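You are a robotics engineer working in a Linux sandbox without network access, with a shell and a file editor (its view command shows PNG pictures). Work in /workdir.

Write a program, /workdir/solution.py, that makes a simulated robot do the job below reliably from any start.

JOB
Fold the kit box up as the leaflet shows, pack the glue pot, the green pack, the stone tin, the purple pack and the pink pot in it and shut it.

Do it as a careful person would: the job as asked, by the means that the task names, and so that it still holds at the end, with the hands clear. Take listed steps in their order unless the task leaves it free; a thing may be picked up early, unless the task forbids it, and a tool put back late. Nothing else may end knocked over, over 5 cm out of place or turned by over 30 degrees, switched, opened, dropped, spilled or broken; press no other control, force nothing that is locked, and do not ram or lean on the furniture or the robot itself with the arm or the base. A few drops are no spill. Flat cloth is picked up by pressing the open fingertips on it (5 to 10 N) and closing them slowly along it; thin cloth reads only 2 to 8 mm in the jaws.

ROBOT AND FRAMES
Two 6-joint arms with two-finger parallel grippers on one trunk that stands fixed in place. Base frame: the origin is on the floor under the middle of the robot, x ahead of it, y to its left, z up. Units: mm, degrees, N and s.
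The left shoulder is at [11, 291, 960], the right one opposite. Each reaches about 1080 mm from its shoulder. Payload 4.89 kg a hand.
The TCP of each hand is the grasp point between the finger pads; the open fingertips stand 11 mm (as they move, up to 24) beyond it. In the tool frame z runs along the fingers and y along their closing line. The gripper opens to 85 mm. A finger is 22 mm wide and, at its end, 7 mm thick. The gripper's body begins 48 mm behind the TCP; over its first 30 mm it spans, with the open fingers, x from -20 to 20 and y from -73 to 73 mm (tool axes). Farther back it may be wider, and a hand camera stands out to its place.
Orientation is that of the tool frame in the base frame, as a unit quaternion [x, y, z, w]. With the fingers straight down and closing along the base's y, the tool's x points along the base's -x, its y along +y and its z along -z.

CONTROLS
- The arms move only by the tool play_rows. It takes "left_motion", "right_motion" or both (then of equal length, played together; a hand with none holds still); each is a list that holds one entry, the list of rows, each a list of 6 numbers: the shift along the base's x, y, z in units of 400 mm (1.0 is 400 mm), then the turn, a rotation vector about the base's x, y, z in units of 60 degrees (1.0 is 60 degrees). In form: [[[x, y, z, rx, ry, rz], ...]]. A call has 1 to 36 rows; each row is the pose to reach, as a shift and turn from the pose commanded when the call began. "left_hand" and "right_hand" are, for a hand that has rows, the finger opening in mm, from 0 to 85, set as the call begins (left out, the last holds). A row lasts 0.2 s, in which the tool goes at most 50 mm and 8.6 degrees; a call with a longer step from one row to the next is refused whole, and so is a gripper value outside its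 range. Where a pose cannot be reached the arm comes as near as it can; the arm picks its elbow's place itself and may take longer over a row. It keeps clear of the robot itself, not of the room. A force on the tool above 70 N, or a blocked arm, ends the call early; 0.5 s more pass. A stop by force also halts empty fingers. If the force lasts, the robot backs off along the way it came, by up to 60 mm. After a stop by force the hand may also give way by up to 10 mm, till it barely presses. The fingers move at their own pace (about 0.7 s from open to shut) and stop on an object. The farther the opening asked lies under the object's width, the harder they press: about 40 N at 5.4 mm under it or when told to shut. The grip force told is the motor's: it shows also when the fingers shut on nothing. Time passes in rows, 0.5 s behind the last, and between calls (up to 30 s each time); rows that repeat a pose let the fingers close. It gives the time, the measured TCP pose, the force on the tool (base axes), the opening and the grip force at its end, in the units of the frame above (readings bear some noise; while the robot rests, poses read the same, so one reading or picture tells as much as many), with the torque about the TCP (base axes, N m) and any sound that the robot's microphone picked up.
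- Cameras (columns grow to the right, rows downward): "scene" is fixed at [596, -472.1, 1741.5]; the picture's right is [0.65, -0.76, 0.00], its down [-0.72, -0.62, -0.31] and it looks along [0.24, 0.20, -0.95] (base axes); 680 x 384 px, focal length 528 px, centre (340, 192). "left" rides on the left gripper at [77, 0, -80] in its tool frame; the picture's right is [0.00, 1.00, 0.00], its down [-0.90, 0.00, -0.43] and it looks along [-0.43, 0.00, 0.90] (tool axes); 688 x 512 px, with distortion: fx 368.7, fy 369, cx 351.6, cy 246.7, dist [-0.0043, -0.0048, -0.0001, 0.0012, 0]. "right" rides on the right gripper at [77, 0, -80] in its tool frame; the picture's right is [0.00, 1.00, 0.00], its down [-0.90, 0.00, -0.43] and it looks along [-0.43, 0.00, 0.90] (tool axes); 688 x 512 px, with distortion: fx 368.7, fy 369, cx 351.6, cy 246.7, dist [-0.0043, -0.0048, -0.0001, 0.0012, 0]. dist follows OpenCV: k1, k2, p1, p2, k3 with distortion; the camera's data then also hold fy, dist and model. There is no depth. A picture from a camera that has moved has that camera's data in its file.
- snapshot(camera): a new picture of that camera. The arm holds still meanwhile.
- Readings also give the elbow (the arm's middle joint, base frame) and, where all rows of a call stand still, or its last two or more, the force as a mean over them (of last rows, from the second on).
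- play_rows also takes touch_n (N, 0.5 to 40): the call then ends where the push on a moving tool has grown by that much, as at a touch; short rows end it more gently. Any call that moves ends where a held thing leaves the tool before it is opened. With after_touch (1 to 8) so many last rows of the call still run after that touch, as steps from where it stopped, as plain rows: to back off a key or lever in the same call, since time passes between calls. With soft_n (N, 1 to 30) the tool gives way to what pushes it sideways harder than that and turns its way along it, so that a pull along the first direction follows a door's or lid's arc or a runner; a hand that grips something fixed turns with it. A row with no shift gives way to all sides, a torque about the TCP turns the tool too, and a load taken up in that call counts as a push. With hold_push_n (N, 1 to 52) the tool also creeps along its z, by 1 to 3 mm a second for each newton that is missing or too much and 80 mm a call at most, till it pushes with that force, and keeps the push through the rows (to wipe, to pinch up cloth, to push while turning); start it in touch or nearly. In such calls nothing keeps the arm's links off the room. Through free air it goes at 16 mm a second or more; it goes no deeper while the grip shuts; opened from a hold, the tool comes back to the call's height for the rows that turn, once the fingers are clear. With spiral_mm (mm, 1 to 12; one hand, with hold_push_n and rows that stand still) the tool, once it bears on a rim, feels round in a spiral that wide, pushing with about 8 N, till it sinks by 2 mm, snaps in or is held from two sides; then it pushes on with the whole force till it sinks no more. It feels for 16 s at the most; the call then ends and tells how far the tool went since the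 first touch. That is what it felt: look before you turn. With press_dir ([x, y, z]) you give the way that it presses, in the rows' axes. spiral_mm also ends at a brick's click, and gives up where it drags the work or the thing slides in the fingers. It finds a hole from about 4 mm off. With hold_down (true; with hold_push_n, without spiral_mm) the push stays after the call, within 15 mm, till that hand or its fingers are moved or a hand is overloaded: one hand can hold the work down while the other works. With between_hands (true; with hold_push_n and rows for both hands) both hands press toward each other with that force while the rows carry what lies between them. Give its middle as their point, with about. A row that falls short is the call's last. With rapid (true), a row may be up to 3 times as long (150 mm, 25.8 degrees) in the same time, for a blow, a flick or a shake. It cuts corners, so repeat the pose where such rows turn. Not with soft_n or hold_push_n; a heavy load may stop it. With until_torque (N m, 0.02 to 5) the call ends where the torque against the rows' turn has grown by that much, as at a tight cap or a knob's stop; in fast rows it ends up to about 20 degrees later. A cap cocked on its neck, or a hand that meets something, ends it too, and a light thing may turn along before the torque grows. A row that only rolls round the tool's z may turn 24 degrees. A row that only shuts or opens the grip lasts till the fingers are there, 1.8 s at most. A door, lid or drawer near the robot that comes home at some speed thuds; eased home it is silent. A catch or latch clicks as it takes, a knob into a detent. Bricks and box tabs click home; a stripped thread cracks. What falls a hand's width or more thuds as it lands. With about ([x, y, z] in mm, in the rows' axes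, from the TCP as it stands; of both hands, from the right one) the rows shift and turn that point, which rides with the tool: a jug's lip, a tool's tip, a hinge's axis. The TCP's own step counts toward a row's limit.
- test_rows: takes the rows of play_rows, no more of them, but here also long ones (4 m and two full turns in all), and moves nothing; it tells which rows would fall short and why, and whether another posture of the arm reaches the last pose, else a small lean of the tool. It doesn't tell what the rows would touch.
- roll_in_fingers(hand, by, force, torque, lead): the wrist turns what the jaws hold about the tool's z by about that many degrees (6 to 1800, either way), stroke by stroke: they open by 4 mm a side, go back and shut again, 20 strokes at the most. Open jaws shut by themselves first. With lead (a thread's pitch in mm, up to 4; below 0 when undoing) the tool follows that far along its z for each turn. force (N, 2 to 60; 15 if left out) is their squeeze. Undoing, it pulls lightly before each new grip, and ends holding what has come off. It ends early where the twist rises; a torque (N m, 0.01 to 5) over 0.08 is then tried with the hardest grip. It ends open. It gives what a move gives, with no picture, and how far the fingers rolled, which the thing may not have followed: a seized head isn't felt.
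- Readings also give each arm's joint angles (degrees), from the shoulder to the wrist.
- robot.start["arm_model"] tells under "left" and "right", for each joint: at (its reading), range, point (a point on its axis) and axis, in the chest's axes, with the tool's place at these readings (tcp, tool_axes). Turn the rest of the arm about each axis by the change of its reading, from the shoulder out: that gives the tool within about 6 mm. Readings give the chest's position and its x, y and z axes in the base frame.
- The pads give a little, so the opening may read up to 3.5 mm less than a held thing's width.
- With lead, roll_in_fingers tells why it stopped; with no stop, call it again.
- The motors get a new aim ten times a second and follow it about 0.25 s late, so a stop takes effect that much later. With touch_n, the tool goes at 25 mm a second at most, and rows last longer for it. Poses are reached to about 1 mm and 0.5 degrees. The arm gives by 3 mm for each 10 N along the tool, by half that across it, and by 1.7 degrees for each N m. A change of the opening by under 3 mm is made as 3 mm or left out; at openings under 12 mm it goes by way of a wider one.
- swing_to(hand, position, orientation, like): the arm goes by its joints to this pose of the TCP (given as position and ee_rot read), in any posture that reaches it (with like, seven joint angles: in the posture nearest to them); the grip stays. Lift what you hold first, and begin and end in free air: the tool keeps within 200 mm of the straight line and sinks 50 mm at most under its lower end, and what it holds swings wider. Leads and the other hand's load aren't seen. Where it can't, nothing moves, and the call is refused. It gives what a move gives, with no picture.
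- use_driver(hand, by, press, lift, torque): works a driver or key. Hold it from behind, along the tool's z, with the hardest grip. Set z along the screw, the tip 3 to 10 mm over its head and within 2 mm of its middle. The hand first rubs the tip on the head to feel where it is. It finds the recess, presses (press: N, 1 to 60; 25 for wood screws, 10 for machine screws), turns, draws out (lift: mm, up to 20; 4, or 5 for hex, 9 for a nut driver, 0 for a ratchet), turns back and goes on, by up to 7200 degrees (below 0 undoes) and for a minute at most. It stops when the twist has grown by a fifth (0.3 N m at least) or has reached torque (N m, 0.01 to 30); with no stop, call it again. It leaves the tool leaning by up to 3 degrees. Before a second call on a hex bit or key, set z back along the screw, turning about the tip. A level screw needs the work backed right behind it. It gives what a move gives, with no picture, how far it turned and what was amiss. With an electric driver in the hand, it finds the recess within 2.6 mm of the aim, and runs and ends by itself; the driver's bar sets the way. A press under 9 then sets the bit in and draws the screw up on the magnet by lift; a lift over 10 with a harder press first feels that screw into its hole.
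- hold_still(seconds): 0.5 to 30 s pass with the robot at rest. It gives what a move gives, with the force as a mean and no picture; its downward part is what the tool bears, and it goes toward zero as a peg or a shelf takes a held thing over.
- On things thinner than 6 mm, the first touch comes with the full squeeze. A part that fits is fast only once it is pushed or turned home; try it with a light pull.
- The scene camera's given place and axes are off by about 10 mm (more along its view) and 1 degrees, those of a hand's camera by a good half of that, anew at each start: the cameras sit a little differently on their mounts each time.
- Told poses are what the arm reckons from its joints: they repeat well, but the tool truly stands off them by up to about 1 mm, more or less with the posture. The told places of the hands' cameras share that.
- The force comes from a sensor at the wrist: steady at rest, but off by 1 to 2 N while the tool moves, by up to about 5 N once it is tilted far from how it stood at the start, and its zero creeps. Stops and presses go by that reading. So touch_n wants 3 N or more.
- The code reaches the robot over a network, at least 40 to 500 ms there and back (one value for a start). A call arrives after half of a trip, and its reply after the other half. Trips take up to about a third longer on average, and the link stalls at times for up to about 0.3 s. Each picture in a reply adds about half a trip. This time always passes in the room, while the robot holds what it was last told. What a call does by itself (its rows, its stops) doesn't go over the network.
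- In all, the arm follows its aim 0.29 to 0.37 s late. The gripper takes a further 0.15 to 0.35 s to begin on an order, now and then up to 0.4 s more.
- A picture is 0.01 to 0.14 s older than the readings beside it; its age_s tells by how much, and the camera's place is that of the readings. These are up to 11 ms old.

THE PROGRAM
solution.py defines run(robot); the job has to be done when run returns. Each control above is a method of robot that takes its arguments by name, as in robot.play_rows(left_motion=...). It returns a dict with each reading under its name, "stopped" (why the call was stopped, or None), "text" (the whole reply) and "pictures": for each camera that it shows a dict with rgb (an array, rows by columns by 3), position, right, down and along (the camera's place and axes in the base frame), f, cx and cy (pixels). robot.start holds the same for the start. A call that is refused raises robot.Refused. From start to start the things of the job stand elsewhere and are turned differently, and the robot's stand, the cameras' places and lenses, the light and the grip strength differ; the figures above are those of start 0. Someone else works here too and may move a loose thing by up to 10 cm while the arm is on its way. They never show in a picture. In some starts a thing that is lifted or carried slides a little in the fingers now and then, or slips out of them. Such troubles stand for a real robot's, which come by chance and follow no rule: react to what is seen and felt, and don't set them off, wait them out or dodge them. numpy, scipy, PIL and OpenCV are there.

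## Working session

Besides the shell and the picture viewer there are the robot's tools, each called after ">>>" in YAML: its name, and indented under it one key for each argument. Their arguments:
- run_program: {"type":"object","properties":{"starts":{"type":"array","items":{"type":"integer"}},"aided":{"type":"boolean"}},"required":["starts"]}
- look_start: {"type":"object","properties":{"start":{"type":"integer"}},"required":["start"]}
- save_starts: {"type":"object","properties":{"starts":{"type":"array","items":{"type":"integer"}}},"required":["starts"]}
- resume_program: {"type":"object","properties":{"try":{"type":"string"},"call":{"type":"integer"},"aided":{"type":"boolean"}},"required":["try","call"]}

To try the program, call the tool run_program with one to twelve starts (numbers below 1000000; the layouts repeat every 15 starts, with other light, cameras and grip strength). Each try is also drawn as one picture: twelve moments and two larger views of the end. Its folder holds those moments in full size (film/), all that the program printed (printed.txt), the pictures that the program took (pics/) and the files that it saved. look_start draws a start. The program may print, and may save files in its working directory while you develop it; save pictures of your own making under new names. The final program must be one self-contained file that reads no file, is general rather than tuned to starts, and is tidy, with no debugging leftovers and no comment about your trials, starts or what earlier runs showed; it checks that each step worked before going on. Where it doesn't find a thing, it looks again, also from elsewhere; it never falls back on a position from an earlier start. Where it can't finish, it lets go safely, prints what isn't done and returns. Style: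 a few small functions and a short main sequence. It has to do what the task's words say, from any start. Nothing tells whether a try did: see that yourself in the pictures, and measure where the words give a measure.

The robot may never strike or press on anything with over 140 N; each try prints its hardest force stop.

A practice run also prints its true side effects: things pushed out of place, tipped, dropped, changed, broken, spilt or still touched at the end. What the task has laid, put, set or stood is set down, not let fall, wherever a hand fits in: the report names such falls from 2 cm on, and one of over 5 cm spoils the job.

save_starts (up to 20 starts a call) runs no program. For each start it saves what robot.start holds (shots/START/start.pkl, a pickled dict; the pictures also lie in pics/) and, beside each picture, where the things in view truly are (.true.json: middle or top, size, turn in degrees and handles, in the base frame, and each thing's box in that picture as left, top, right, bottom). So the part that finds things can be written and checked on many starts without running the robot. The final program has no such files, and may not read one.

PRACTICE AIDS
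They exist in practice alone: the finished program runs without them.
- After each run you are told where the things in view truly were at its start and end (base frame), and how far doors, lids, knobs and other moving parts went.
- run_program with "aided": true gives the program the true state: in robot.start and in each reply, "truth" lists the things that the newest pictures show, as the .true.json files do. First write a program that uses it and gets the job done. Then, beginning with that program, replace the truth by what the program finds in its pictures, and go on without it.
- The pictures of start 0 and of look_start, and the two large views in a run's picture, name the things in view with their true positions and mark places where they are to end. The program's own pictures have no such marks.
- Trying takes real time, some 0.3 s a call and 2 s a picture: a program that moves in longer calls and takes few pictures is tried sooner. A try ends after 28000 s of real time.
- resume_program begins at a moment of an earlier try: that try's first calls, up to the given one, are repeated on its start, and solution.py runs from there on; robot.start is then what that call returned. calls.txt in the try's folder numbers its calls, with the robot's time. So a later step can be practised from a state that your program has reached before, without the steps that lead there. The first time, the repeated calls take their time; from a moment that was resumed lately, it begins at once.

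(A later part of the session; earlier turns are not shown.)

>>> run_program:
  starts: [45,46,47,48,49,50,51,52,53,54,55,56]

```text
start 45: the program ran to its end; ended at 1156 s after 493 calls; force stops 0; side effects: none; picture: runs/040_start45/film.png
truly, at the start (base frame, mm): kit box middle [731.0, -222.0, 741.0], turned -167.0 degrees; glue pot middle [976.0, -88.0, 756.0], turned 174.0 degrees; kit box inside top [731.0, -224.0, 742.0], turned -167.0 degrees; green pack middle [1012.0, -204.0, 750.0], turned -21.0 degrees; stone tin middle [952.0, -333.0, 750.0], turned -36.0 degrees; purple pack middle [1007.0, -447.0, 751.0], turned -92.0 degrees; pink pot middle [1024.0, -365.0, 753.0], turned -96.0 degrees; brown tray middle [730.0, 153.0, 751.0], turned -90.0 degrees; kit box inner wall middle [693.0, -62.0, 741.0], turned to -0.0 degrees (shut 90.0, open 0.0); kit box right back ear middle [646.0, -351.0, 741.0], turned to 0.0 degrees (shut 90.0, open 0.0); kit box right side middle [621.0, -248.0, 741.0], turned to 0.0 degrees (shut 90.0, open 0.0); kit box wall top middle [700.0, -90.0, 741.0], turned to -0.0 degrees (shut 90.0, open 0.0); kit box right front ear middle [597.0, -144.0, 741.0], turned to -0.0 degrees (shut 90.0, open 0.0); kit box right lid wing middle [679.0, -453.0, 741.0], turned to 0.0 degrees (shut 90.0, open 0.0); kit box front wall middle [706.0, -118.0, 741.0], turned to -0.0 degrees (shut 90.0, open 0.0); ring stand middle [757.0, 296.0, 763.0], turned 0.0 degrees
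truly, at the end (base frame, mm): kit box middle [702.0, -45.0, 741.0], turned -179.0 degrees; glue pot middle [702.0, -44.0, 759.0], turned 174.0 degrees; kit box inside top [702.0, -46.0, 742.0], turned -179.0 degrees; green pack middle [748.0, -44.0, 752.0], turned 1.0 degrees; stone tin middle [701.0, -90.0, 752.0], turned -125.0 degrees; purple pack middle [653.0, -46.0, 753.0], turned -89.0 degrees; kit box lid middle [702.0, -49.0, 791.0], turned to 92.0 degrees (shut 90.0, open 0.0); kit box right lid wing middle [621.0, -47.0, 770.0], turned to 94.4 degrees (shut 90.0, open 0.0); kit box right back ear middle [645.0, -123.0, 768.0], turned to 89.7 degrees (shut 90.0, open 0.0); kit box right side middle [615.0, -46.0, 768.0], turned to 89.4 degrees (shut 90.0, open 0.0); kit box back wall middle [703.0, -125.0, 768.0], turned to 90.1 degrees (shut 90.0, open 0.0); kit box wall top middle [701.0, 33.0, 794.0], turned to 82.7 degrees (shut 90.0, open 0.0); kit box right front ear middle [643.0, 32.0, 768.0], turned to 89.6 degrees (shut 90.0, open 0.0); kit box left back ear middle [760.0, -122.0, 768.0], turned to 89.7 degrees (shut 90.0, open 0.0); kit box inner wall middle [701.0, 30.0, 769.0], turned to 96.5 degrees (shut 90.0, open 0.0); kit box lid flap middle [701.0, 27.0, 766.0], turned to 88.2 degrees (shut 90.0, open 0.0)
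truly, parts that move: kit box inner wall turns from 90 (shut) to 0 (open) degrees: -0 at the start, -0 to 141.4 on the way, 96.5 at the end; kit box right back ear turns from 90 (shut) to 0 (open) degrees: 0 at the start, -46.6 to 143.4 on the way, 89.7 at the end; kit box right side turns from 90 (shut) to 0 (open) degrees: 0 at the start, 0 to 152.5 on the way, 89.4 at the end; kit box wall top turns from 90 (shut) to 0 (open) degrees: -0 at the start, -0.1 to 84.2 on the way, 82.7 at the end; kit box right front ear turns from 90 (shut) to 0 (open) degrees: -0 at the start, -46.7 to 141.1 on the way, 89.6 at the end; kit box right lid wing turns from 90 (shut) to 0 (open) degrees: 0 at the start, 0 to 159.2 on the way, 94.4 at the end; kit box front wall turns from 90 (shut) to 0 (open) degrees: -0 at the start, -0.1 to 90.5 on the way, 89.5 at the end; door turns from 0 (shut) to 100 (open) degrees: 0 at the start, 0 to 0 on the way, 0 at the end
Done: move the glue pot to a better place
Done: move the green pack to a better place
Done: move the purple pack to a better place
Done: move the pink pot to a better place
Done: raise the far side
Done: raise the near side
Done: fold the back ears in
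Done: fold the front ears in
Done: crease the inner wall
Done: raise the front wall
Done: lock the front wall
Done: fold the lid's flap
Done: fold the far wing
Done: fold the near wing
Done: raise the back wall
Done: pack the glue pot
Done: pack the green pack
Done: pack the stone tin
Done: pack the purple pack
Done: pack the pink pot
Done: shut the lid

start 46: the program ran to its end; ended at 1241 s after 501 calls; force stops 0; side effects: none; picture: runs/040_start46/film.png
truly, at the start (base frame, mm): kit box middle [785.0, -156.0, 741.0], turned 172.0 degrees; glue pot middle [944.0, -353.0, 756.0], turned 32.0 degrees; kit box inside top [784.0, -158.0, 742.0], turned 172.0 degrees; green pack middle [914.0, -478.0, 750.0], turned -158.0 degrees; stone tin middle [991.0, -15.0, 750.0], turned 121.0 degrees; purple pack middle [985.0, -139.0, 751.0], turned -157.0 degrees; pink pot middle [981.0, -473.0, 753.0], turned 58.0 degrees; brown tray middle [730.0, 153.0, 751.0], turned -90.0 degrees; kit box right front ear middle [688.0, -35.0, 741.0], turned to -0.0 degrees (shut 90.0, open 0.0); ring stand middle [757.0, 296.0, 763.0], turned 0.0 degrees; kit box inner wall middle [807.0, 7.0, 741.0], turned to -0.0 degrees (shut 90.0, open 0.0); kit box right lid wing middle [654.0, -353.0, 741.0], turned to 0.0 degrees (shut 90.0, open 0.0); kit box wall top middle [803.0, -21.0, 741.0], turned to -0.0 degrees (shut 90.0, open 0.0); kit box front wall middle [799.0, -50.0, 741.0], turned to -0.0 degrees (shut 90.0, open 0.0); kit box right back ear middle [659.0, -246.0, 741.0], turned to 0.0 degrees (shut 90.0, open 0.0); kit box right side middle [673.0, -141.0, 741.0], turned to -0.0 degrees (shut 90.0, open 0.0)
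truly, at the end (base frame, mm): kit box middle [702.0, -47.0, 741.0], turned -179.0 degrees; glue pot middle [702.0, -47.0, 759.0], turned 32.0 degrees; kit box inside top [702.0, -48.0, 742.0], turned -179.0 degrees; stone tin middle [702.0, -92.0, 752.0], turned 52.0 degrees; kit box lid middle [702.0, -52.0, 791.0], turned to 92.7 degrees (shut 90.0, open 0.0); kit box right lid wing middle [623.0, -50.0, 771.0], turned to 96.5 degrees (shut 90.0, open 0.0); kit box right back ear middle [645.0, -126.0, 768.0], turned to 89.6 degrees (shut 90.0, open 0.0); kit box right side middle [616.0, -48.0, 768.0], turned to 89.4 degrees (shut 90.0, open 0.0); kit box back wall middle [703.0, -128.0, 768.0], turned to 89.2 degrees (shut 90.0, open 0.0); kit box wall top middle [702.0, 31.0, 794.0], turned to 82.9 degrees (shut 90.0, open 0.0); kit box right front ear middle [644.0, 30.0, 768.0], turned to 89.6 degrees (shut 90.0, open 0.0); kit box left back ear middle [761.0, -124.0, 768.0], turned to 89.6 degrees (shut 90.0, open 0.0); kit box inner wall middle [702.0, 28.0, 769.0], turned to 96.2 degrees (shut 90.0, open 0.0); kit box lid flap middle [702.0, 24.0, 767.0], turned to 87.4 degrees (shut 90.0, open 0.0); kit box front wall middle [702.0, 34.0, 768.0], turned to 89.5 degrees (shut 90.0, open 0.0); kit box left lid wing middle [782.0, -48.0, 771.0], turned to 96.6 degrees (shut 90.0, open 0.0)
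truly, parts that move: kit box right front ear turns from 90 (shut) to 0 (open) degrees: -0 at the start, -51.8 to 140.7 on the way, 89.6 at the end; kit box inner wall turns from 90 (shut) to 0 (open) degrees: -0 at the start, -0 to 141.4 on the way, 96.2 at the end; kit box right lid wing turns from 90 (shut) to 0 (open) degrees: 0 at the start, 0 to 163 on the way, 96.5 at the end; kit box wall top turns from 90 (shut) to 0 (open) degrees: -0 at the start, -0 to 84.1 on the way, 82.9 at the end; kit box front wall turns from 90 (shut) to 0 (open) degrees: -0 at the start, -0.1 to 90.5 on the way, 89.5 at the end; kit box right back ear turns from 90 (shut) to 0 (open) degrees: 0 at the start, -51.7 to 144 on the way, 89.6 at the end; kit box right side turns from 90 (shut) to 0 (open) degrees: -0 at the start, -0.1 to 153.8 on the way, 89.4 at the end; kit box lid flap turns from 90 (shut) to 0 (open) degrees: 0 at the start, 0 to 112.2 on the way, 87.4 at the end
Done: move the green pack to a better place
Done: move the stone tin to a better place
Done: move the purple pack to a better place
Done: move the pink pot to a better place
Done: raise the far side
Done: raise the near side
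Done: fold the back ears in
Done: fold the front ears in
Done: crease the inner wall
Done: raise the front wall
Done: lock the front wall
Done: fold the lid's flap
Done: fold the far wing
Done: fold the near wing
Done: raise the back wall
Done: pack the glue pot
Done: pack the green pack
Done: pack the stone tin
Done: pack the purple pack
Done: pack the pink pot
Done: shut the lid

start 47: the program ran to its end; ended at 1075 s after 457 calls; force stops 0; side effects: none; picture: runs/040_start47/film.png
truly, at the start (base frame, mm): kit box middle [739.0, -256.0, 741.0], turned -168.0 degrees; glue pot middle [997.0, -195.0, 756.0], turned -175.0 degrees; kit box inside top [740.0, -257.0, 742.0], turned -168.0 degrees; green pack middle [911.0, -133.0, 750.0], turned -86.0 degrees; stone tin middle [928.0, -232.0, 750.0], turned 154.0 degrees; purple pack middle [977.0, -355.0, 751.0], turned 47.0 degrees; pink pot middle [965.0, -437.0, 753.0], turned -93.0 degrees; brown tray middle [730.0, 103.0, 751.0], turned -90.0 degrees; ring stand middle [757.0, 247.0, 763.0], turned 0.0 degrees; kit box inner wall middle [705.0, -95.0, 741.0], turned to -0.0 degrees (shut 90.0, open 0.0); kit box right lid wing middle [683.0, -485.0, 741.0], turned to 0.0 degrees (shut 90.0, open 0.0); kit box right back ear middle [651.0, -383.0, 741.0], turned to 0.0 degrees (shut 90.0, open 0.0); kit box wall top middle [711.0, -123.0, 741.0], turned to -0.0 degrees (shut 90.0, open 0.0); kit box lid middle [783.0, -461.0, 741.0], turned to 0.0 degrees (shut 90.0, open 0.0); kit box front wall middle [717.0, -151.0, 741.0], turned to -0.0 degrees (shut 90.0, open 0.0); kit box back wall middle [762.0, -360.0, 741.0], turned to -0.0 degrees (shut 90.0, open 0.0)
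truly, at the end (base frame, mm): kit box middle [704.0, -100.0, 741.0], turned -179.0 degrees; kit box inside top [704.0, -102.0, 742.0], turned -179.0 degrees; stone tin middle [705.0, -145.0, 752.0], turned 65.0 degrees; purple pack middle [658.0, -101.0, 753.0], turned 91.0 degrees; kit box lid middle [704.0, -105.0, 792.0], turned to 92.0 degrees (shut 90.0, open 0.0); kit box right lid wing middle [624.0, -104.0, 771.0], turned to 95.9 degrees (shut 90.0, open 0.0); kit box right back ear middle [648.0, -180.0, 768.0], turned to 89.6 degrees (shut 90.0, open 0.0); kit box right side middle [618.0, -102.0, 768.0], turned to 89.4 degrees (shut 90.0, open 0.0); kit box back wall middle [706.0, -181.0, 768.0], turned to 89.5 degrees (shut 90.0, open 0.0); kit box wall top middle [702.0, -22.0, 794.0], turned to 84.4 degrees (shut 90.0, open 0.0); kit box right front ear middle [645.0, -24.0, 768.0], turned to 89.6 degrees (shut 90.0, open 0.0); kit box left back ear middle [764.0, -176.0, 768.0], turned to 89.6 degrees (shut 90.0, open 0.0); kit box lid flap middle [702.0, -29.0, 768.0], turned to 88.1 degrees (shut 90.0, open 0.0); kit box inner wall middle [702.0, -25.0, 768.0], turned to 94.8 degrees (shut 90.0, open 0.0); kit box front wall middle [702.0, -19.0, 768.0], turned to 89.5 degrees (shut 90.0, open 0.0); kit box left side middle [791.0, -98.0, 768.0], turned to 89.4 degrees (shut 90.0, open 0.0)
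truly, parts that move: kit box inner wall turns from 90 (shut) to 0 (open) degrees: -0 at the start, -0 to 139.3 on the way, 94.8 at the end; kit box right lid wing turns from 90 (shut) to 0 (open) degrees: 0 at the start, 0 to 161.7 on the way, 95.9 at the end; kit box right back ear turns from 90 (shut) to 0 (open) degrees: 0 at the start, -56.9 to 143.9 on the way, 89.6 at the end; kit box wall top turns from 90 (shut) to 0 (open) degrees: -0 at the start, -0.8 to 86 on the way, 84.4 at the end; kit box lid turns from 90 (shut) to 0 (open) degrees: 0 at the start, -1.2 to 92 on the way, 92 at the end; kit box front wall turns from 90 (shut) to 0 (open) degrees: -0 at the start, -0.1 to 90.6 on the way, 89.5 at the end; kit box back wall turns from 90 (shut) to 0 (open) degrees: -0 at the start, -1.1 to 90.5 on the way, 89.5 at the end; kit box right side turns from 90 (shut) to 0 (open) degrees: 0 at the start, -0.1 to 155.3 on the way, 89.4 at the end
Done: move the glue pot to a better place
Done: raise the far side
Done: raise the near side
Done: fold the back ears in
Done: fold the front ears in
Done: crease the inner wall
Done: raise the front wall
Done: lock the front wall
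Done: fold the lid's flap
Done: fold the far wing
Done: fold the near wing
Done: raise the back wall
Done: pack the glue pot
Done: pack the green pack
Done: pack the stone tin
Done: pack the purple pack
Done: pack the pink pot
Done: shut the lid

start 48: the program ran to its end; ended at 1234 s after 480 calls; force stops 0; side effects: none; picture: runs/040_start48/film.png
truly, at the start (base frame, mm): kit box middle [736.0, -182.0, 741.0], turned 153.0 degrees; glue pot middle [965.0, -32.0, 756.0], turned 46.0 degrees; kit box inside top [735.0, -184.0, 742.0], turned 153.0 degrees; green pack middle [975.0, -115.0, 750.0], turned 52.0 degrees; stone tin middle [906.0, -282.0, 750.0], turned -88.0 degrees; purple pack middle [970.0, -288.0, 751.0], turned 150.0 degrees; pink pot middle [944.0, -360.0, 753.0], turned 118.0 degrees; kit box lid middle [641.0, -369.0, 741.0], turned to -0.0 degrees (shut 90.0, open 0.0); kit box lid flap middle [597.0, -457.0, 741.0], turned to 0.0 degrees (shut 90.0, open 0.0); brown tray middle [730.0, 153.0, 751.0], turned -90.0 degrees; kit box left lid wing middle [731.0, -419.0, 741.0], turned to 0.0 degrees (shut 90.0, open 0.0); kit box right front ear middle [684.0, -36.0, 741.0], turned to -0.0 degrees (shut 90.0, open 0.0); kit box right lid wing middle [548.0, -326.0, 741.0], turned to 0.0 degrees (shut 90.0, open 0.0); kit box back wall middle [688.0, -278.0, 741.0], turned to -0.0 degrees (shut 90.0, open 0.0); kit box left back ear middle [788.0, -328.0, 741.0], turned to 0.0 degrees (shut 90.0, open 0.0); kit box right back ear middle [588.0, -226.0, 741.0], turned to 0.0 degrees (shut 90.0, open 0.0)
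truly, at the end (base frame, mm): kit box middle [700.0, -46.0, 741.0], turned -179.0 degrees; glue pot middle [700.0, -46.0, 759.0], turned 37.0 degrees; kit box inside top [700.0, -47.0, 742.0], turned -179.0 degrees; green pack middle [746.0, -45.0, 752.0], turned 91.0 degrees; stone tin middle [702.0, -89.0, 752.0], turned -177.0 degrees; purple pack middle [653.0, -46.0, 753.0], turned -179.0 degrees; pink pot middle [700.0, -6.0, 756.0], turned -148.0 degrees; kit box lid middle [700.0, -52.0, 791.0], turned to 93.7 degrees (shut 90.0, open 0.0); kit box right lid wing middle [620.0, -50.0, 771.0], turned to 96.0 degrees (shut 90.0, open 0.0); kit box right back ear middle [643.0, -124.0, 768.0], turned to 89.5 degrees (shut 90.0, open 0.0); kit box right side middle [613.0, -47.0, 768.0], turned to 89.5 degrees (shut 90.0, open 0.0); kit box back wall middle [701.0, -127.0, 768.0], turned to 88.1 degrees (shut 90.0, open 0.0); kit box wall top middle [699.0, 32.0, 794.0], turned to 83.5 degrees (shut 90.0, open 0.0); kit box right front ear middle [641.0, 31.0, 768.0], turned to 89.6 degrees (shut 90.0, open 0.0); kit box lid flap middle [699.0, 25.0, 767.0], turned to 86.2 degrees (shut 90.0, open 0.0); kit box inner wall middle [699.0, 29.0, 769.0], turned to 95.7 degrees (shut 90.0, open 0.0)
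truly, parts that move: kit box lid turns from 90 (shut) to 0 (open) degrees: -0 at the start, -1.2 to 93.7 on the way, 93.7 at the end; kit box lid flap turns from 90 (shut) to 0 (open) degrees: 0 at the start, 0 to 110.7 on the way, 86.2 at the end; kit box left lid wing turns from 90 (shut) to 0 (open) degrees: 0 at the start, 0 to 163.6 on the way, 96.8 at the end; kit box right front ear turns from 90 (shut) to 0 (open) degrees: -0 at the start, -46.8 to 139.3 on the way, 89.6 at the end; kit box right lid wing turns from 90 (shut) to 0 (open) degrees: 0 at the start, 0 to 162.4 on the way, 96 at the end; kit box back wall turns from 90 (shut) to 0 (open) degrees: -0 at the start, -1.2 to 90.5 on the way, 88.1 at the end; kit box left back ear turns from 90 (shut) to 0 (open) degrees: 0 at the start, -42.4 to 142.7 on the way, 89.6 at the end; kit box right back ear turns from 90 (shut) to 0 (open) degrees: 0 at the start, -46.8 to 142.6 on the way, 89.5 at the end
Done: move the glue pot to a better place
Done: move the green pack to a better place
Done: raise the far side
Done: raise the near side
Done: fold the back ears in
Done: fold the front ears in
Done: crease the inner wall
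Done: raise the front wall
Done: lock the front wall
Done: fold the lid's flap
Done: fold the far wing
Done: fold the near wing
Done: raise the back wall
Done: pack the glue pot
Done: pack the green pack
Done: pack the stone tin
Done: pack the purple pack
Done: pack the pink pot
Done: shut the lid

start 49: the program ran to its end; ended at 1228 s after 531 calls; force stops 0; side effects: none; picture: runs/040_start49/film.png
truly, at the start (base frame, mm): kit box middle [796.0, -148.0, 741.0], turned -179.0 degrees; glue pot middle [978.0, -110.0, 756.0], turned -5.0 degrees; kit box inside top [796.0, -150.0, 742.0], turned -179.0 degrees; green pack middle [992.0, -183.0, 750.0], turned -29.0 degrees; stone tin middle [996.0, -259.0, 750.0], turned -61.0 degrees; purple pack middle [1024.0, -17.0, 751.0], turned -59.0 degrees; pink pot middle [962.0, -466.0, 753.0], turned -77.0 degrees; kit box right lid wing middle [696.0, -363.0, 741.0], turned to 0.0 degrees (shut 90.0, open 0.0); kit box right back ear middle [685.0, -256.0, 741.0], turned to 0.0 degrees (shut 90.0, open 0.0); brown tray middle [730.0, 153.0, 751.0], turned -90.0 degrees; kit box lid middle [799.0, -358.0, 741.0], turned to 0.0 degrees (shut 90.0, open 0.0); kit box right side middle [683.0, -150.0, 741.0], turned to -0.0 degrees (shut 90.0, open 0.0); ring stand middle [757.0, 296.0, 763.0], turned 0.0 degrees; kit box back wall middle [797.0, -255.0, 741.0], turned to -0.0 degrees (shut 90.0, open 0.0); kit box lid flap middle [800.0, -456.0, 741.0], turned to 0.0 degrees (shut 90.0, open 0.0); kit box right front ear middle [682.0, -43.0, 741.0], turned to -0.0 degrees (shut 90.0, open 0.0)
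truly, at the end (base frame, mm): kit box middle [702.0, -46.0, 741.0], turned -179.0 degrees; kit box inside top [702.0, -47.0, 742.0], turned -179.0 degrees; green pack middle [749.0, -44.0, 752.0], turned 1.0 degrees; stone tin middle [703.0, -90.0, 752.0], turned -147.0 degrees; purple pack middle [654.0, -47.0, 753.0], turned -89.0 degrees; kit box lid middle [702.0, -52.0, 791.0], turned to 93.5 degrees (shut 90.0, open 0.0); kit box right lid wing middle [622.0, -50.0, 771.0], turned to 97.1 degrees (shut 90.0, open 0.0); kit box right back ear middle [645.0, -125.0, 768.0], turned to 89.5 degrees (shut 90.0, open 0.0); kit box right side middle [615.0, -47.0, 768.0], turned to 89.5 degrees (shut 90.0, open 0.0); kit box back wall middle [703.0, -127.0, 768.0], turned to 88.2 degrees (shut 90.0, open 0.0); kit box wall top middle [700.0, 32.0, 794.0], turned to 82.8 degrees (shut 90.0, open 0.0); kit box right front ear middle [643.0, 31.0, 768.0], turned to 89.6 degrees (shut 90.0, open 0.0); kit box left back ear middle [761.0, -123.0, 768.0], turned to 89.5 degrees (shut 90.0, open 0.0); kit box lid flap middle [700.0, 25.0, 767.0], turned to 86.5 degrees (shut 90.0, open 0.0); kit box inner wall middle [700.0, 29.0, 769.0], turned to 96.4 degrees (shut 90.0, open 0.0); kit box front wall middle [700.0, 35.0, 768.0], turned to 89.5 degrees (shut 90.0, open 0.0)
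truly, parts that move: kit box right lid wing turns from 90 (shut) to 0 (open) degrees: 0 at the start, 0 to 163.8 on the way, 97.1 at the end; kit box right back ear turns from 90 (shut) to 0 (open) degrees: 0 at the start, -54.7 to 142.9 on the way, 89.5 at the end; kit box lid turns from 90 (shut) to 0 (open) degrees: 0 at the start, -1.3 to 93.5 on the way, 93.5 at the end; kit box right side turns from 90 (shut) to 0 (open) degrees: -0 at the start, -0.1 to 154.7 on the way, 89.5 at the end; kit box back wall turns from 90 (shut) to 0 (open) degrees: -0 at the start, -1.2 to 90.5 on the way, 88.2 at the end; kit box lid flap turns from 90 (shut) to 0 (open) degrees: 0 at the start, 0 to 111.2 on the way, 86.5 at the end; kit box right front ear turns from 90 (shut) to 0 (open) degrees: -0 at the start, -54.8 to 139.4 on the way, 89.6 at the end; kit box inner wall turns from 90 (shut) to 0 (open) degrees: -0 at the start, -0 to 142.3 on the way, 96.4 at the end
Done: move the glue pot to a better place
Done: move the green pack to a better place
Done: move the purple pack to a better place
Done: move the pink pot to a better place
Done: raise the far side
Done: raise the near side
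Done: fold the back ears in
Done: fold the front ears in
Done: crease the inner wall
Done: raise the front wall
Done: lock the front wall
Done: fold the lid's flap
Done: fold the far wing
Done: fold the near wing
Done: raise the back wall
Done: pack the glue pot
Done: pack the green pack
Done: pack the stone tin
Done: pack the purple pack
Done: pack the pink pot
Done: shut the lid

start 50: the program ran to its end; ended at 1135 s after 479 calls; force stops 0; side effects: none; picture: runs/040_start50/film.png
truly, at the start (base frame, mm): kit box middle [772.0, -244.0, 741.0], turned 175.0 degrees; glue pot middle [980.0, -159.0, 756.0], turned -105.0 degrees; kit box inside top [772.0, -245.0, 742.0], turned 175.0 degrees; green pack middle [974.0, -265.0, 750.0], turned -84.0 degrees; stone tin middle [1004.0, -399.0, 750.0], turned -106.0 degrees; purple pack middle [838.0, 7.0, 751.0], turned -62.0 degrees; pink pot middle [947.0, -470.0, 753.0], turned 86.0 degrees; brown tray middle [730.0, 153.0, 751.0], turned -90.0 degrees; kit box right back ear middle [651.0, -339.0, 741.0], turned to 0.0 degrees (shut 90.0, open 0.0); ring stand middle [757.0, 296.0, 763.0], turned 0.0 degrees; kit box right lid wing middle [650.0, -446.0, 741.0], turned to 0.0 degrees (shut 90.0, open 0.0); kit box right side middle [660.0, -233.0, 741.0], turned to -0.0 degrees (shut 90.0, open 0.0); kit box right front ear middle [671.0, -127.0, 741.0], turned to -0.0 degrees (shut 90.0, open 0.0); kit box inner wall middle [788.0, -80.0, 741.0], turned to -0.0 degrees (shut 90.0, open 0.0); kit box back wall middle [762.0, -350.0, 741.0], turned to -0.0 degrees (shut 90.0, open 0.0); kit box lid middle [753.0, -452.0, 741.0], turned to 0.0 degrees (shut 90.0, open 0.0)
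truly, at the end (base frame, mm): kit box middle [702.0, -46.0, 741.0], turned -179.0 degrees; kit box inside top [702.0, -48.0, 742.0], turned -179.0 degrees; green pack middle [749.0, -46.0, 752.0], turned -89.0 degrees; stone tin middle [703.0, -91.0, 752.0], turned 165.0 degrees; purple pack middle [655.0, -47.0, 753.0], turned -89.0 degrees; kit box lid middle [702.0, -51.0, 791.0], turned to 92.7 degrees (shut 90.0, open 0.0); kit box right lid wing middle [623.0, -50.0, 771.0], turned to 97.3 degrees (shut 90.0, open 0.0); kit box right back ear middle [645.0, -125.0, 768.0], turned to 89.5 degrees (shut 90.0, open 0.0); kit box right side middle [616.0, -48.0, 768.0], turned to 89.4 degrees (shut 90.0, open 0.0); kit box back wall middle [703.0, -127.0, 768.0], turned to 89.1 degrees (shut 90.0, open 0.0); kit box wall top middle [701.0, 32.0, 794.0], turned to 84.1 degrees (shut 90.0, open 0.0); kit box right front ear middle [644.0, 31.0, 768.0], turned to 89.6 degrees (shut 90.0, open 0.0); kit box left back ear middle [761.0, -123.0, 768.0], turned to 89.6 degrees (shut 90.0, open 0.0); kit box lid flap middle [701.0, 25.0, 767.0], turned to 87.4 degrees (shut 90.0, open 0.0); kit box inner wall middle [701.0, 28.0, 768.0], turned to 95.1 degrees (shut 90.0, open 0.0); kit box front wall middle [701.0, 34.0, 768.0], turned to 89.5 degrees (shut 90.0, open 0.0)
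truly, parts that move: kit box right back ear turns from 90 (shut) to 0 (open) degrees: 0 at the start, -56.2 to 144.6 on the way, 89.5 at the end; kit box right lid wing turns from 90 (shut) to 0 (open) degrees: 0 at the start, 0 to 164.2 on the way, 97.3 at the end; kit box right side turns from 90 (shut) to 0 (open) degrees: -0 at the start, -0.1 to 155.1 on the way, 89.4 at the end; kit box right front ear turns from 90 (shut) to 0 (open) degrees: -0 at the start, -56.3 to 141.8 on the way, 89.6 at the end; kit box inner wall turns from 90 (shut) to 0 (open) degrees: -0 at the start, -0 to 142.7 on the way, 95.1 at the end; kit box back wall turns from 90 (shut) to 0 (open) degrees: -0 at the start, -1.2 to 90.5 on the way, 89.1 at the end; kit box lid turns from 90 (shut) to 0 (open) degrees: 0 at the start, -1.2 to 92.7 on the way, 92.7 at the end; kit box lid flap turns from 90 (shut) to 0 (open) degrees: 0 at the start, 0 to 113.5 on the way, 87.4 at the end
Done: move the purple pack to a better place
Done: move the pink pot to a better place
Done: raise the far side
Done: raise the near side
Done: fold the back ears in
Done: fold the front ears in
Done: crease the inner wall
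Done: raise the front wall
Done: lock the front wall
Done: fold the lid's flap
Done: fold the far wing
Done: fold the near wing
Done: raise the back wall
Done: pack the glue pot
Done: pack the green pack
Done: pack the stone tin
Done: pack the purple pack
Done: pack the pink pot
Done: shut the lid

start 51: the program ran to its end; ended at 1101 s after 476 calls; force stops 0; side effects: none; picture: runs/040_start51/film.png
truly, at the start (base frame, mm): kit box middle [752.0, -202.0, 741.0], turned 164.0 degrees; glue pot middle [951.0, -87.0, 756.0], turned 11.0 degrees; kit box inside top [752.0, -203.0, 742.0], turned 164.0 degrees; green pack middle [952.0, -223.0, 750.0], turned -36.0 degrees; stone tin middle [917.0, -326.0, 750.0], turned -101.0 degrees; purple pack middle [1004.0, -362.0, 751.0], turned 66.0 degrees; pink pot middle [976.0, -464.0, 753.0], turned -27.0 degrees; kit box right lid wing middle [595.0, -379.0, 741.0], turned to 0.0 degrees (shut 90.0, open 0.0); kit box right front ear middle [673.0, -68.0, 741.0], turned to -0.0 degrees (shut 90.0, open 0.0); kit box right back ear middle [615.0, -273.0, 741.0], turned to 0.0 degrees (shut 90.0, open 0.0); brown tray middle [730.0, 153.0, 751.0], turned -90.0 degrees; kit box inner wall middle [797.0, -43.0, 741.0], turned to -0.0 degrees (shut 90.0, open 0.0); kit box lid middle [695.0, -403.0, 741.0], turned to 0.0 degrees (shut 90.0, open 0.0); kit box wall top middle [789.0, -71.0, 741.0], turned to -0.0 degrees (shut 90.0, open 0.0); kit box front wall middle [781.0, -99.0, 741.0], turned to -0.0 degrees (shut 90.0, open 0.0); kit box right side middle [644.0, -171.0, 741.0], turned to -0.0 degrees (shut 90.0, open 0.0)
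truly, at the end (base frame, mm): kit box middle [702.0, -48.0, 741.0], turned -179.0 degrees; glue pot middle [702.0, -49.0, 759.0], turned 12.0 degrees; kit box inside top [702.0, -50.0, 742.0], turned -179.0 degrees; stone tin middle [703.0, -93.0, 752.0], turned 170.0 degrees; pink pot middle [702.0, -7.0, 756.0], turned 63.0 degrees; kit box lid middle [702.0, -54.0, 791.0], turned to 93.4 degrees (shut 90.0, open 0.0); kit box right lid wing middle [623.0, -52.0, 771.0], turned to 96.5 degrees (shut 90.0, open 0.0); kit box right back ear middle [646.0, -127.0, 768.0], turned to 89.5 degrees (shut 90.0, open 0.0); kit box right side middle [616.0, -49.0, 768.0], turned to 89.5 degrees (shut 90.0, open 0.0); kit box back wall middle [703.0, -129.0, 768.0], turned to 88.4 degrees (shut 90.0, open 0.0); kit box wall top middle [701.0, 30.0, 794.0], turned to 83.5 degrees (shut 90.0, open 0.0); kit box right front ear middle [644.0, 29.0, 768.0], turned to 89.6 degrees (shut 90.0, open 0.0); kit box left back ear middle [761.0, -125.0, 768.0], turned to 89.5 degrees (shut 90.0, open 0.0); kit box lid flap middle [702.0, 23.0, 767.0], turned to 86.5 degrees (shut 90.0, open 0.0); kit box inner wall middle [702.0, 27.0, 769.0], turned to 95.7 degrees (shut 90.0, open 0.0); kit box front wall middle [701.0, 33.0, 768.0], turned to 89.5 degrees (shut 90.0, open 0.0)
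truly, parts that move: kit box right lid wing turns from 90 (shut) to 0 (open) degrees: 0 at the start, 0 to 163.2 on the way, 96.5 at the end; kit box right front ear turns from 90 (shut) to 0 (open) degrees: -0 at the start, -47.1 to 140.5 on the way, 89.6 at the end; kit box right back ear turns from 90 (shut) to 0 (open) degrees: 0 at the start, -47 to 142.8 on the way, 89.5 at the end; kit box inner wall turns from 90 (shut) to 0 (open) degrees: -0 at the start, -0 to 141 on the way, 95.7 at the end; kit box lid turns from 90 (shut) to 0 (open) degrees: 0 at the start, -1.2 to 93.4 on the way, 93.4 at the end; kit box wall top turns from 90 (shut) to 0 (open) degrees: -0 at the start, -0 to 84.9 on the way, 83.5 at the end; kit box front wall turns from 90 (shut) to 0 (open) degrees: -0 at the start, -0 to 90.5 on the way, 89.5 at the end; kit box right side turns from 90 (shut) to 0 (open) degrees: -0 at the start, -0 to 152.6 on the way, 89.5 at the end
Done: move the pink pot to a better place
Done: raise the far side
Done: raise the near side
Done: fold the back ears in
Done: fold the front ears in
Done: crease the inner wall
Done: raise the front wall
Done: lock the front wall
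Done: fold the lid's flap
Done: fold the far wing
Done: fold the near wing
Done: raise the back wall
Done: pack the glue pot
Done: pack the green pack
Done: pack the stone tin
Done: pack the purple pack
Done: pack the pink pot
Done: shut the lid

start 52: the program ran to its end; ended at 1271 s after 481 calls; force stops 0; side effects: none; picture: runs/040_start52/film.png
truly, at the start (base frame, mm): kit box middle [762.0, -203.0, 741.0], turned 178.0 degrees; glue pot middle [957.0, -94.0, 756.0], turned -161.0 degrees; kit box inside top [762.0, -204.0, 742.0], turned 178.0 degrees; green pack middle [986.0, -201.0, 750.0], turned -113.0 degrees; stone tin middle [951.0, -314.0, 750.0], turned 17.0 degrees; purple pack middle [934.0, -426.0, 751.0], turned 91.0 degrees; pink pot middle [998.0, -401.0, 753.0], turned -7.0 degrees; brown tray middle [730.0, 153.0, 751.0], turned -90.0 degrees; kit box right front ear middle [653.0, -92.0, 741.0], turned to -0.0 degrees (shut 90.0, open 0.0); kit box inner wall middle [767.0, -38.0, 741.0], turned to -0.0 degrees (shut 90.0, open 0.0); ring stand middle [757.0, 296.0, 763.0], turned 0.0 degrees; kit box wall top middle [766.0, -67.0, 741.0], turned to -0.0 degrees (shut 90.0, open 0.0); kit box right lid wing middle [652.0, -412.0, 741.0], turned to 0.0 degrees (shut 90.0, open 0.0); kit box right back ear middle [646.0, -306.0, 741.0], turned to 0.0 degrees (shut 90.0, open 0.0); kit box front wall middle [765.0, -96.0, 741.0], turned to -0.0 degrees (shut 90.0, open 0.0); kit box right side middle [649.0, -199.0, 741.0], turned to -0.0 degrees (shut 90.0, open 0.0)
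truly, at the end (base frame, mm): kit box middle [678.0, -46.0, 741.0], turned 175.0 degrees; glue pot middle [684.0, -41.0, 759.0], turned -167.0 degrees; kit box inside top [678.0, -48.0, 742.0], turned 175.0 degrees; stone tin middle [675.0, -91.0, 752.0], turned -78.0 degrees; kit box lid middle [678.0, -51.0, 791.0], turned to 93.4 degrees (shut 90.0, open 0.0); kit box right back ear middle [614.0, -119.0, 768.0], turned to 89.5 degrees (shut 90.0, open 0.0); kit box right lid wing middle [598.0, -42.0, 770.0], turned to 95.3 degrees (shut 90.0, open 0.0); kit box right side middle [592.0, -39.0, 768.0], turned to 89.5 degrees (shut 90.0, open 0.0); kit box back wall middle [671.0, -127.0, 768.0], turned to 88.7 degrees (shut 90.0, open 0.0); kit box wall top middle [684.0, 32.0, 794.0], turned to 83.9 degrees (shut 90.0, open 0.0); kit box left back ear middle [729.0, -129.0, 768.0], turned to 89.5 degrees (shut 90.0, open 0.0); kit box right front ear middle [627.0, 36.0, 768.0], turned to 89.6 degrees (shut 90.0, open 0.0); kit box inner wall middle [684.0, 28.0, 768.0], turned to 95.3 degrees (shut 90.0, open 0.0); kit box lid flap middle [684.0, 25.0, 766.0], turned to 86.6 degrees (shut 90.0, open 0.0); kit box front wall middle [685.0, 34.0, 768.0], turned to 89.5 degrees (shut 90.0, open 0.0); kit box left side middle [764.0, -53.0, 768.0], turned to 89.5 degrees (shut 90.0, open 0.0)
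truly, parts that move: kit box right front ear turns from 90 (shut) to 0 (open) degrees: -0 at the start, -52.4 to 140.4 on the way, 89.6 at the end; kit box inner wall turns from 90 (shut) to 0 (open) degrees: -0 at the start, -0 to 140.9 on the way, 95.3 at the end; kit box wall top turns from 90 (shut) to 0 (open) degrees: -0 at the start, -0 to 85.6 on the way, 83.9 at the end; kit box right lid wing turns from 90 (shut) to 0 (open) degrees: 0 at the start, 0 to 160.5 on the way, 95.3 at the end; kit box right back ear turns from 90 (shut) to 0 (open) degrees: 0 at the start, -52.4 to 143.5 on the way, 89.5 at the end; kit box front wall turns from 90 (shut) to 0 (open) degrees: -0 at the start, -0 to 90.5 on the way, 89.5 at the end; kit box right side turns from 90 (shut) to 0 (open) degrees: -0 at the start, -0.1 to 154 on the way, 89.5 at the end; kit box lid turns from 90 (shut) to 0 (open) degrees: 0 at the start, -1.2 to 93.4 on the way, 93.4 at the end
Done: raise the far side
Done: raise the near side
Done: fold the back ears in
Done: fold the front ears in
Done: crease the inner wall
Done: raise the front wall
Done: lock the front wall
Done: fold the lid's flap
Done: fold the far wing
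Done: fold the near wing
Done: raise the back wall
Done: pack the glue pot
Done: pack the green pack
Done: pack the stone tin
Done: pack the purple pack
Done: pack the pink pot
Done: shut the lid

start 53: the program ran to its end; ended at 1390 s after 523 calls; force stops 0; side effects: none; picture: runs/040_start53/film.png
truly, at the start (base frame, mm): kit box middle [770.0, -181.0, 741.0], turned -179.0 degrees; glue pot middle [998.0, -252.0, 756.0], turned -6.0 degrees; kit box inside top [770.0, -183.0, 742.0], turned -179.0 degrees; green pack middle [976.0, -12.0, 750.0], turned -26.0 degrees; stone tin middle [972.0, -166.0, 750.0], turned -90.0 degrees; purple pack middle [991.0, -424.0, 751.0], turned -84.0 degrees; pink pot middle [924.0, -481.0, 753.0], turned 131.0 degrees; brown tray middle [730.0, 153.0, 751.0], turned -90.0 degrees; kit box inner wall middle [767.0, -16.0, 741.0], turned to -0.0 degrees (shut 90.0, open 0.0); kit box right front ear middle [656.0, -77.0, 741.0], turned to -0.0 degrees (shut 90.0, open 0.0); kit box wall top middle [767.0, -45.0, 741.0], turned to -0.0 degrees (shut 90.0, open 0.0); kit box front wall middle [768.0, -74.0, 741.0], turned to -0.0 degrees (shut 90.0, open 0.0); ring stand middle [757.0, 296.0, 763.0], turned 0.0 degrees; kit box left front ear middle [880.0, -72.0, 741.0], turned to -0.0 degrees (shut 90.0, open 0.0); kit box right side middle [658.0, -184.0, 741.0], turned to -0.0 degrees (shut 90.0, open 0.0); velvet middle [966.0, 172.0, 760.0], its own corners [[885.0, 180.0, 741.0], [944.0, 119.0, 740.0], [1021.0, 137.0, 762.0], [939.0, 241.0, 740.0]], 21% lying open
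truly, at the end (base frame, mm): kit box middle [701.0, -46.0, 741.0], turned -179.0 degrees; glue pot middle [702.0, -46.0, 759.0], turned -8.0 degrees; kit box inside top [701.0, -47.0, 742.0], turned -179.0 degrees; green pack middle [748.0, -46.0, 752.0], turned 1.0 degrees; kit box lid middle [701.0, -51.0, 792.0], turned to 92.3 degrees (shut 90.0, open 0.0); kit box right lid wing middle [621.0, -49.0, 771.0], turned to 96.6 degrees (shut 90.0, open 0.0); kit box right back ear middle [644.0, -124.0, 768.0], turned to 89.6 degrees (shut 90.0, open 0.0); kit box right side middle [615.0, -47.0, 768.0], turned to 89.4 degrees (shut 90.0, open 0.0); kit box back wall middle [702.0, -127.0, 768.0], turned to 89.1 degrees (shut 90.0, open 0.0); kit box wall top middle [701.0, 32.0, 794.0], turned to 83.7 degrees (shut 90.0, open 0.0); kit box right front ear middle [643.0, 32.0, 768.0], turned to 89.6 degrees (shut 90.0, open 0.0); kit box left back ear middle [760.0, -123.0, 768.0], turned to 89.6 degrees (shut 90.0, open 0.0); kit box lid flap middle [701.0, 26.0, 768.0], turned to 87.8 degrees (shut 90.0, open 0.0); kit box inner wall middle [701.0, 29.0, 769.0], turned to 95.4 degrees (shut 90.0, open 0.0); kit box front wall middle [701.0, 35.0, 768.0], turned to 89.5 degrees (shut 90.0, open 0.0); kit box left side middle [788.0, -45.0, 768.0], turned to 89.4 degrees (shut 90.0, open 0.0)
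truly, parts that move: kit box inner wall turns from 90 (shut) to 0 (open) degrees: -0 at the start, -0 to 142.3 on the way, 95.4 at the end; kit box right front ear turns from 90 (shut) to 0 (open) degrees: -0 at the start, -55.3 to 141.9 on the way, 89.6 at the end; kit box wall top turns from 90 (shut) to 0 (open) degrees: -0 at the start, -0.2 to 85.5 on the way, 83.7 at the end; kit box front wall turns from 90 (shut) to 0 (open) degrees: -0 at the start, -0.1 to 90.5 on the way, 89.5 at the end; kit box left front ear turns from 90 (shut) to 0 (open) degrees: -0 at the start, -44.1 to 139.5 on the way, 89.6 at the end; kit box right side turns from 90 (shut) to 0 (open) degrees: -0 at the start, -0.1 to 154.8 on the way, 89.4 at the end; kit box right back ear turns from 90 (shut) to 0 (open) degrees: 0 at the start, -55.2 to 143.1 on the way, 89.6 at the end; kit box right lid wing turns from 90 (shut) to 0 (open) degrees: 0 at the start, 0 to 162.6 on the way, 96.6 at the end
Done: move the green pack to a better place
Done: move the purple pack to a better place
Done: move the pink pot to a better place
Done: raise the far side
Done: raise the near side
Done: fold the back ears in
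Done: fold the front ears in
Done: crease the inner wall
Done: raise the front wall
Done: lock the front wall
Done: fold the lid's flap
Done: fold the far wing
Done: fold the near wing
Done: raise the back wall
Done: pack the glue pot
Done: pack the green pack
Done: pack the stone tin
Done: pack the purple pack
Done: pack the pink pot
Done: shut the lid

start 54: the program ran to its end; ended at 1145 s after 480 calls; force stops 0; side effects: none; picture: runs/040_start54/film.png
truly, at the start (base frame, mm): kit box middle [743.0, -200.0, 741.0], turned -159.0 degrees; glue pot middle [953.0, -80.0, 756.0], turned 100.0 degrees; kit box inside top [743.0, -202.0, 742.0], turned -159.0 degrees; green pack middle [991.0, -169.0, 750.0], turned 55.0 degrees; stone tin middle [988.0, -246.0, 750.0], turned -73.0 degrees; purple pack middle [977.0, -320.0, 751.0], turned -82.0 degrees; pink pot middle [980.0, -442.0, 753.0], turned 96.0 degrees; kit box inner wall middle [683.0, -47.0, 741.0], turned to -0.0 degrees (shut 90.0, open 0.0); kit box right back ear middle [677.0, -340.0, 741.0], turned to 0.0 degrees (shut 90.0, open 0.0); kit box wall top middle [693.0, -74.0, 741.0], turned to -0.0 degrees (shut 90.0, open 0.0); kit box right lid wing middle [725.0, -436.0, 741.0], turned to 0.0 degrees (shut 90.0, open 0.0); kit box right front ear middle [599.0, -142.0, 741.0], turned to -0.0 degrees (shut 90.0, open 0.0); brown tray middle [730.0, 153.0, 751.0], turned -90.0 degrees; kit box front wall middle [704.0, -101.0, 741.0], turned to -0.0 degrees (shut 90.0, open 0.0); kit box right side middle [638.0, -241.0, 741.0], turned to 0.0 degrees (shut 90.0, open 0.0); kit box left front ear middle [809.0, -60.0, 741.0], turned to -0.0 degrees (shut 90.0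, open 0.0)
truly, at the end (base frame, mm): kit box middle [701.0, -47.0, 741.0], turned -179.0 degrees; glue pot middle [701.0, -48.0, 759.0], turned 102.0 degrees; kit box inside top [701.0, -49.0, 742.0], turned -179.0 degrees; green pack middle [747.0, -46.0, 752.0], turned 91.0 degrees; pink pot middle [701.0, -5.0, 756.0], turned -114.0 degrees; kit box lid middle [701.0, -52.0, 791.0], turned to 92.8 degrees (shut 90.0, open 0.0); kit box right lid wing middle [621.0, -51.0, 771.0], turned to 96.5 degrees (shut 90.0, open 0.0); kit box right back ear middle [644.0, -126.0, 768.0], turned to 89.5 degrees (shut 90.0, open 0.0); kit box right side middle [614.0, -48.0, 768.0], turned to 89.4 degrees (shut 90.0, open 0.0); kit box back wall middle [702.0, -128.0, 768.0], turned to 88.9 degrees (shut 90.0, open 0.0); kit box wall top middle [700.0, 31.0, 794.0], turned to 82.6 degrees (shut 90.0, open 0.0); kit box right front ear middle [643.0, 30.0, 768.0], turned to 89.6 degrees (shut 90.0, open 0.0); kit box left back ear middle [760.0, -124.0, 768.0], turned to 89.5 degrees (shut 90.0, open 0.0); kit box lid flap middle [700.0, 24.0, 767.0], turned to 87.2 degrees (shut 90.0, open 0.0); kit box inner wall middle [700.0, 28.0, 769.0], turned to 96.6 degrees (shut 90.0, open 0.0); kit box front wall middle [700.0, 34.0, 768.0], turned to 89.5 degrees (shut 90.0, open 0.0)
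truly, parts that move: kit box inner wall turns from 90 (shut) to 0 (open) degrees: -0 at the start, -0 to 142.4 on the way, 96.6 at the end; kit box right back ear turns from 90 (shut) to 0 (open) degrees: 0 at the start, -51.3 to 142.1 on the way, 89.5 at the end; kit box wall top turns from 90 (shut) to 0 (open) degrees: -0 at the start, -0 to 83.2 on the way, 82.6 at the end; kit box right lid wing turns from 90 (shut) to 0 (open) degrees: 0 at the start, 0 to 163 on the way, 96.5 at the end; kit box right front ear turns from 90 (shut) to 0 (open) degrees: -0 at the start, -51.4 to 141.3 on the way, 89.6 at the end; kit box front wall turns from 90 (shut) to 0 (open) degrees: -0 at the start, -0.1 to 90.5 on the way, 89.5 at the end; kit box right side turns from 90 (shut) to 0 (open) degrees: 0 at the start, -0.1 to 153.7 on the way, 89.4 at the end; kit box left front ear turns from 90 (shut) to 0 (open) degrees: -0 at the start, -40.2 to 140.2 on the way, 89.6 at the end
Done: move the green pack to a better place
Done: raise the far side
Done: raise the near side
Done: fold the back ears in
Done: fold the front ears in
Done: crease the inner wall
Done: raise the front wall
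Done: lock the front wall
Done: fold the lid's flap
Done: fold the far wing
Done: fold the near wing
Done: raise the back wall
Trouble in the step 'pack the glue pot': it is not in the fingers
Done: pack the glue pot
Done: pack the green pack
Done: pack the stone tin
Done: pack the purple pack
Done: pack the pink pot
Done: shut the lid

start 55: the program ran to its end; ended at 1203 s after 529 calls; force stops 0; side effects: none; picture: runs/040_start55/film.png
truly, at the start (base frame, mm): kit box middle [777.0, -263.0, 741.0], turned -158.0 degrees; glue pot middle [941.0, -4.0, 756.0], turned 103.0 degrees; kit box inside top [777.0, -264.0, 742.0], turned -158.0 degrees; green pack middle [992.0, -283.0, 750.0], turned 76.0 degrees; stone tin middle [821.0, -39.0, 750.0], turned -67.0 degrees; purple pack middle [975.0, -107.0, 751.0], turned 5.0 degrees; pink pot middle [1002.0, -207.0, 753.0], turned 132.0 degrees; brown tray middle [730.0, 153.0, 751.0], turned -90.0 degrees; kit box right side middle [672.0, -305.0, 741.0], turned to -0.0 degrees (shut 90.0, open 0.0); kit box right back ear middle [713.0, -403.0, 741.0], turned to 0.0 degrees (shut 90.0, open 0.0); kit box inner wall middle [715.0, -110.0, 741.0], turned to -0.0 degrees (shut 90.0, open 0.0); kit box right front ear middle [633.0, -206.0, 741.0], turned to -0.0 degrees (shut 90.0, open 0.0); kit box wall top middle [726.0, -136.0, 741.0], turned to -0.0 degrees (shut 90.0, open 0.0); ring stand middle [757.0, 296.0, 763.0], turned 0.0 degrees; kit box front wall middle [737.0, -163.0, 741.0], turned to -0.0 degrees (shut 90.0, open 0.0); kit box right lid wing middle [762.0, -499.0, 741.0], turned to 0.0 degrees (shut 90.0, open 0.0)
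truly, at the end (base frame, mm): kit box middle [703.0, -48.0, 741.0], turned -179.0 degrees; glue pot middle [703.0, -47.0, 759.0], turned 103.0 degrees; kit box inside top [703.0, -49.0, 742.0], turned -179.0 degrees; green pack middle [751.0, -47.0, 752.0], turned 91.0 degrees; stone tin middle [703.0, -92.0, 752.0], turned -155.0 degrees; purple pack middle [656.0, -48.0, 753.0], turned 0.0 degrees; kit box lid middle [703.0, -52.0, 791.0], turned to 92.1 degrees (shut 90.0, open 0.0); kit box right lid wing middle [623.0, -50.0, 771.0], turned to 95.8 degrees (shut 90.0, open 0.0); kit box right back ear middle [646.0, -126.0, 768.0], turned to 89.6 degrees (shut 90.0, open 0.0); kit box right side middle [616.0, -49.0, 768.0], turned to 89.4 degrees (shut 90.0, open 0.0); kit box back wall middle [704.0, -129.0, 768.0], turned to 89.8 degrees (shut 90.0, open 0.0); kit box wall top middle [702.0, 30.0, 794.0], turned to 83.0 degrees (shut 90.0, open 0.0); kit box right front ear middle [645.0, 29.0, 768.0], turned to 89.6 degrees (shut 90.0, open 0.0); kit box left back ear middle [762.0, -125.0, 768.0], turned to 89.7 degrees (shut 90.0, open 0.0); kit box inner wall middle [702.0, 27.0, 769.0], turned to 96.2 degrees (shut 90.0, open 0.0); kit box lid flap middle [702.0, 24.0, 767.0], turned to 88.0 degrees (shut 90.0, open 0.0)
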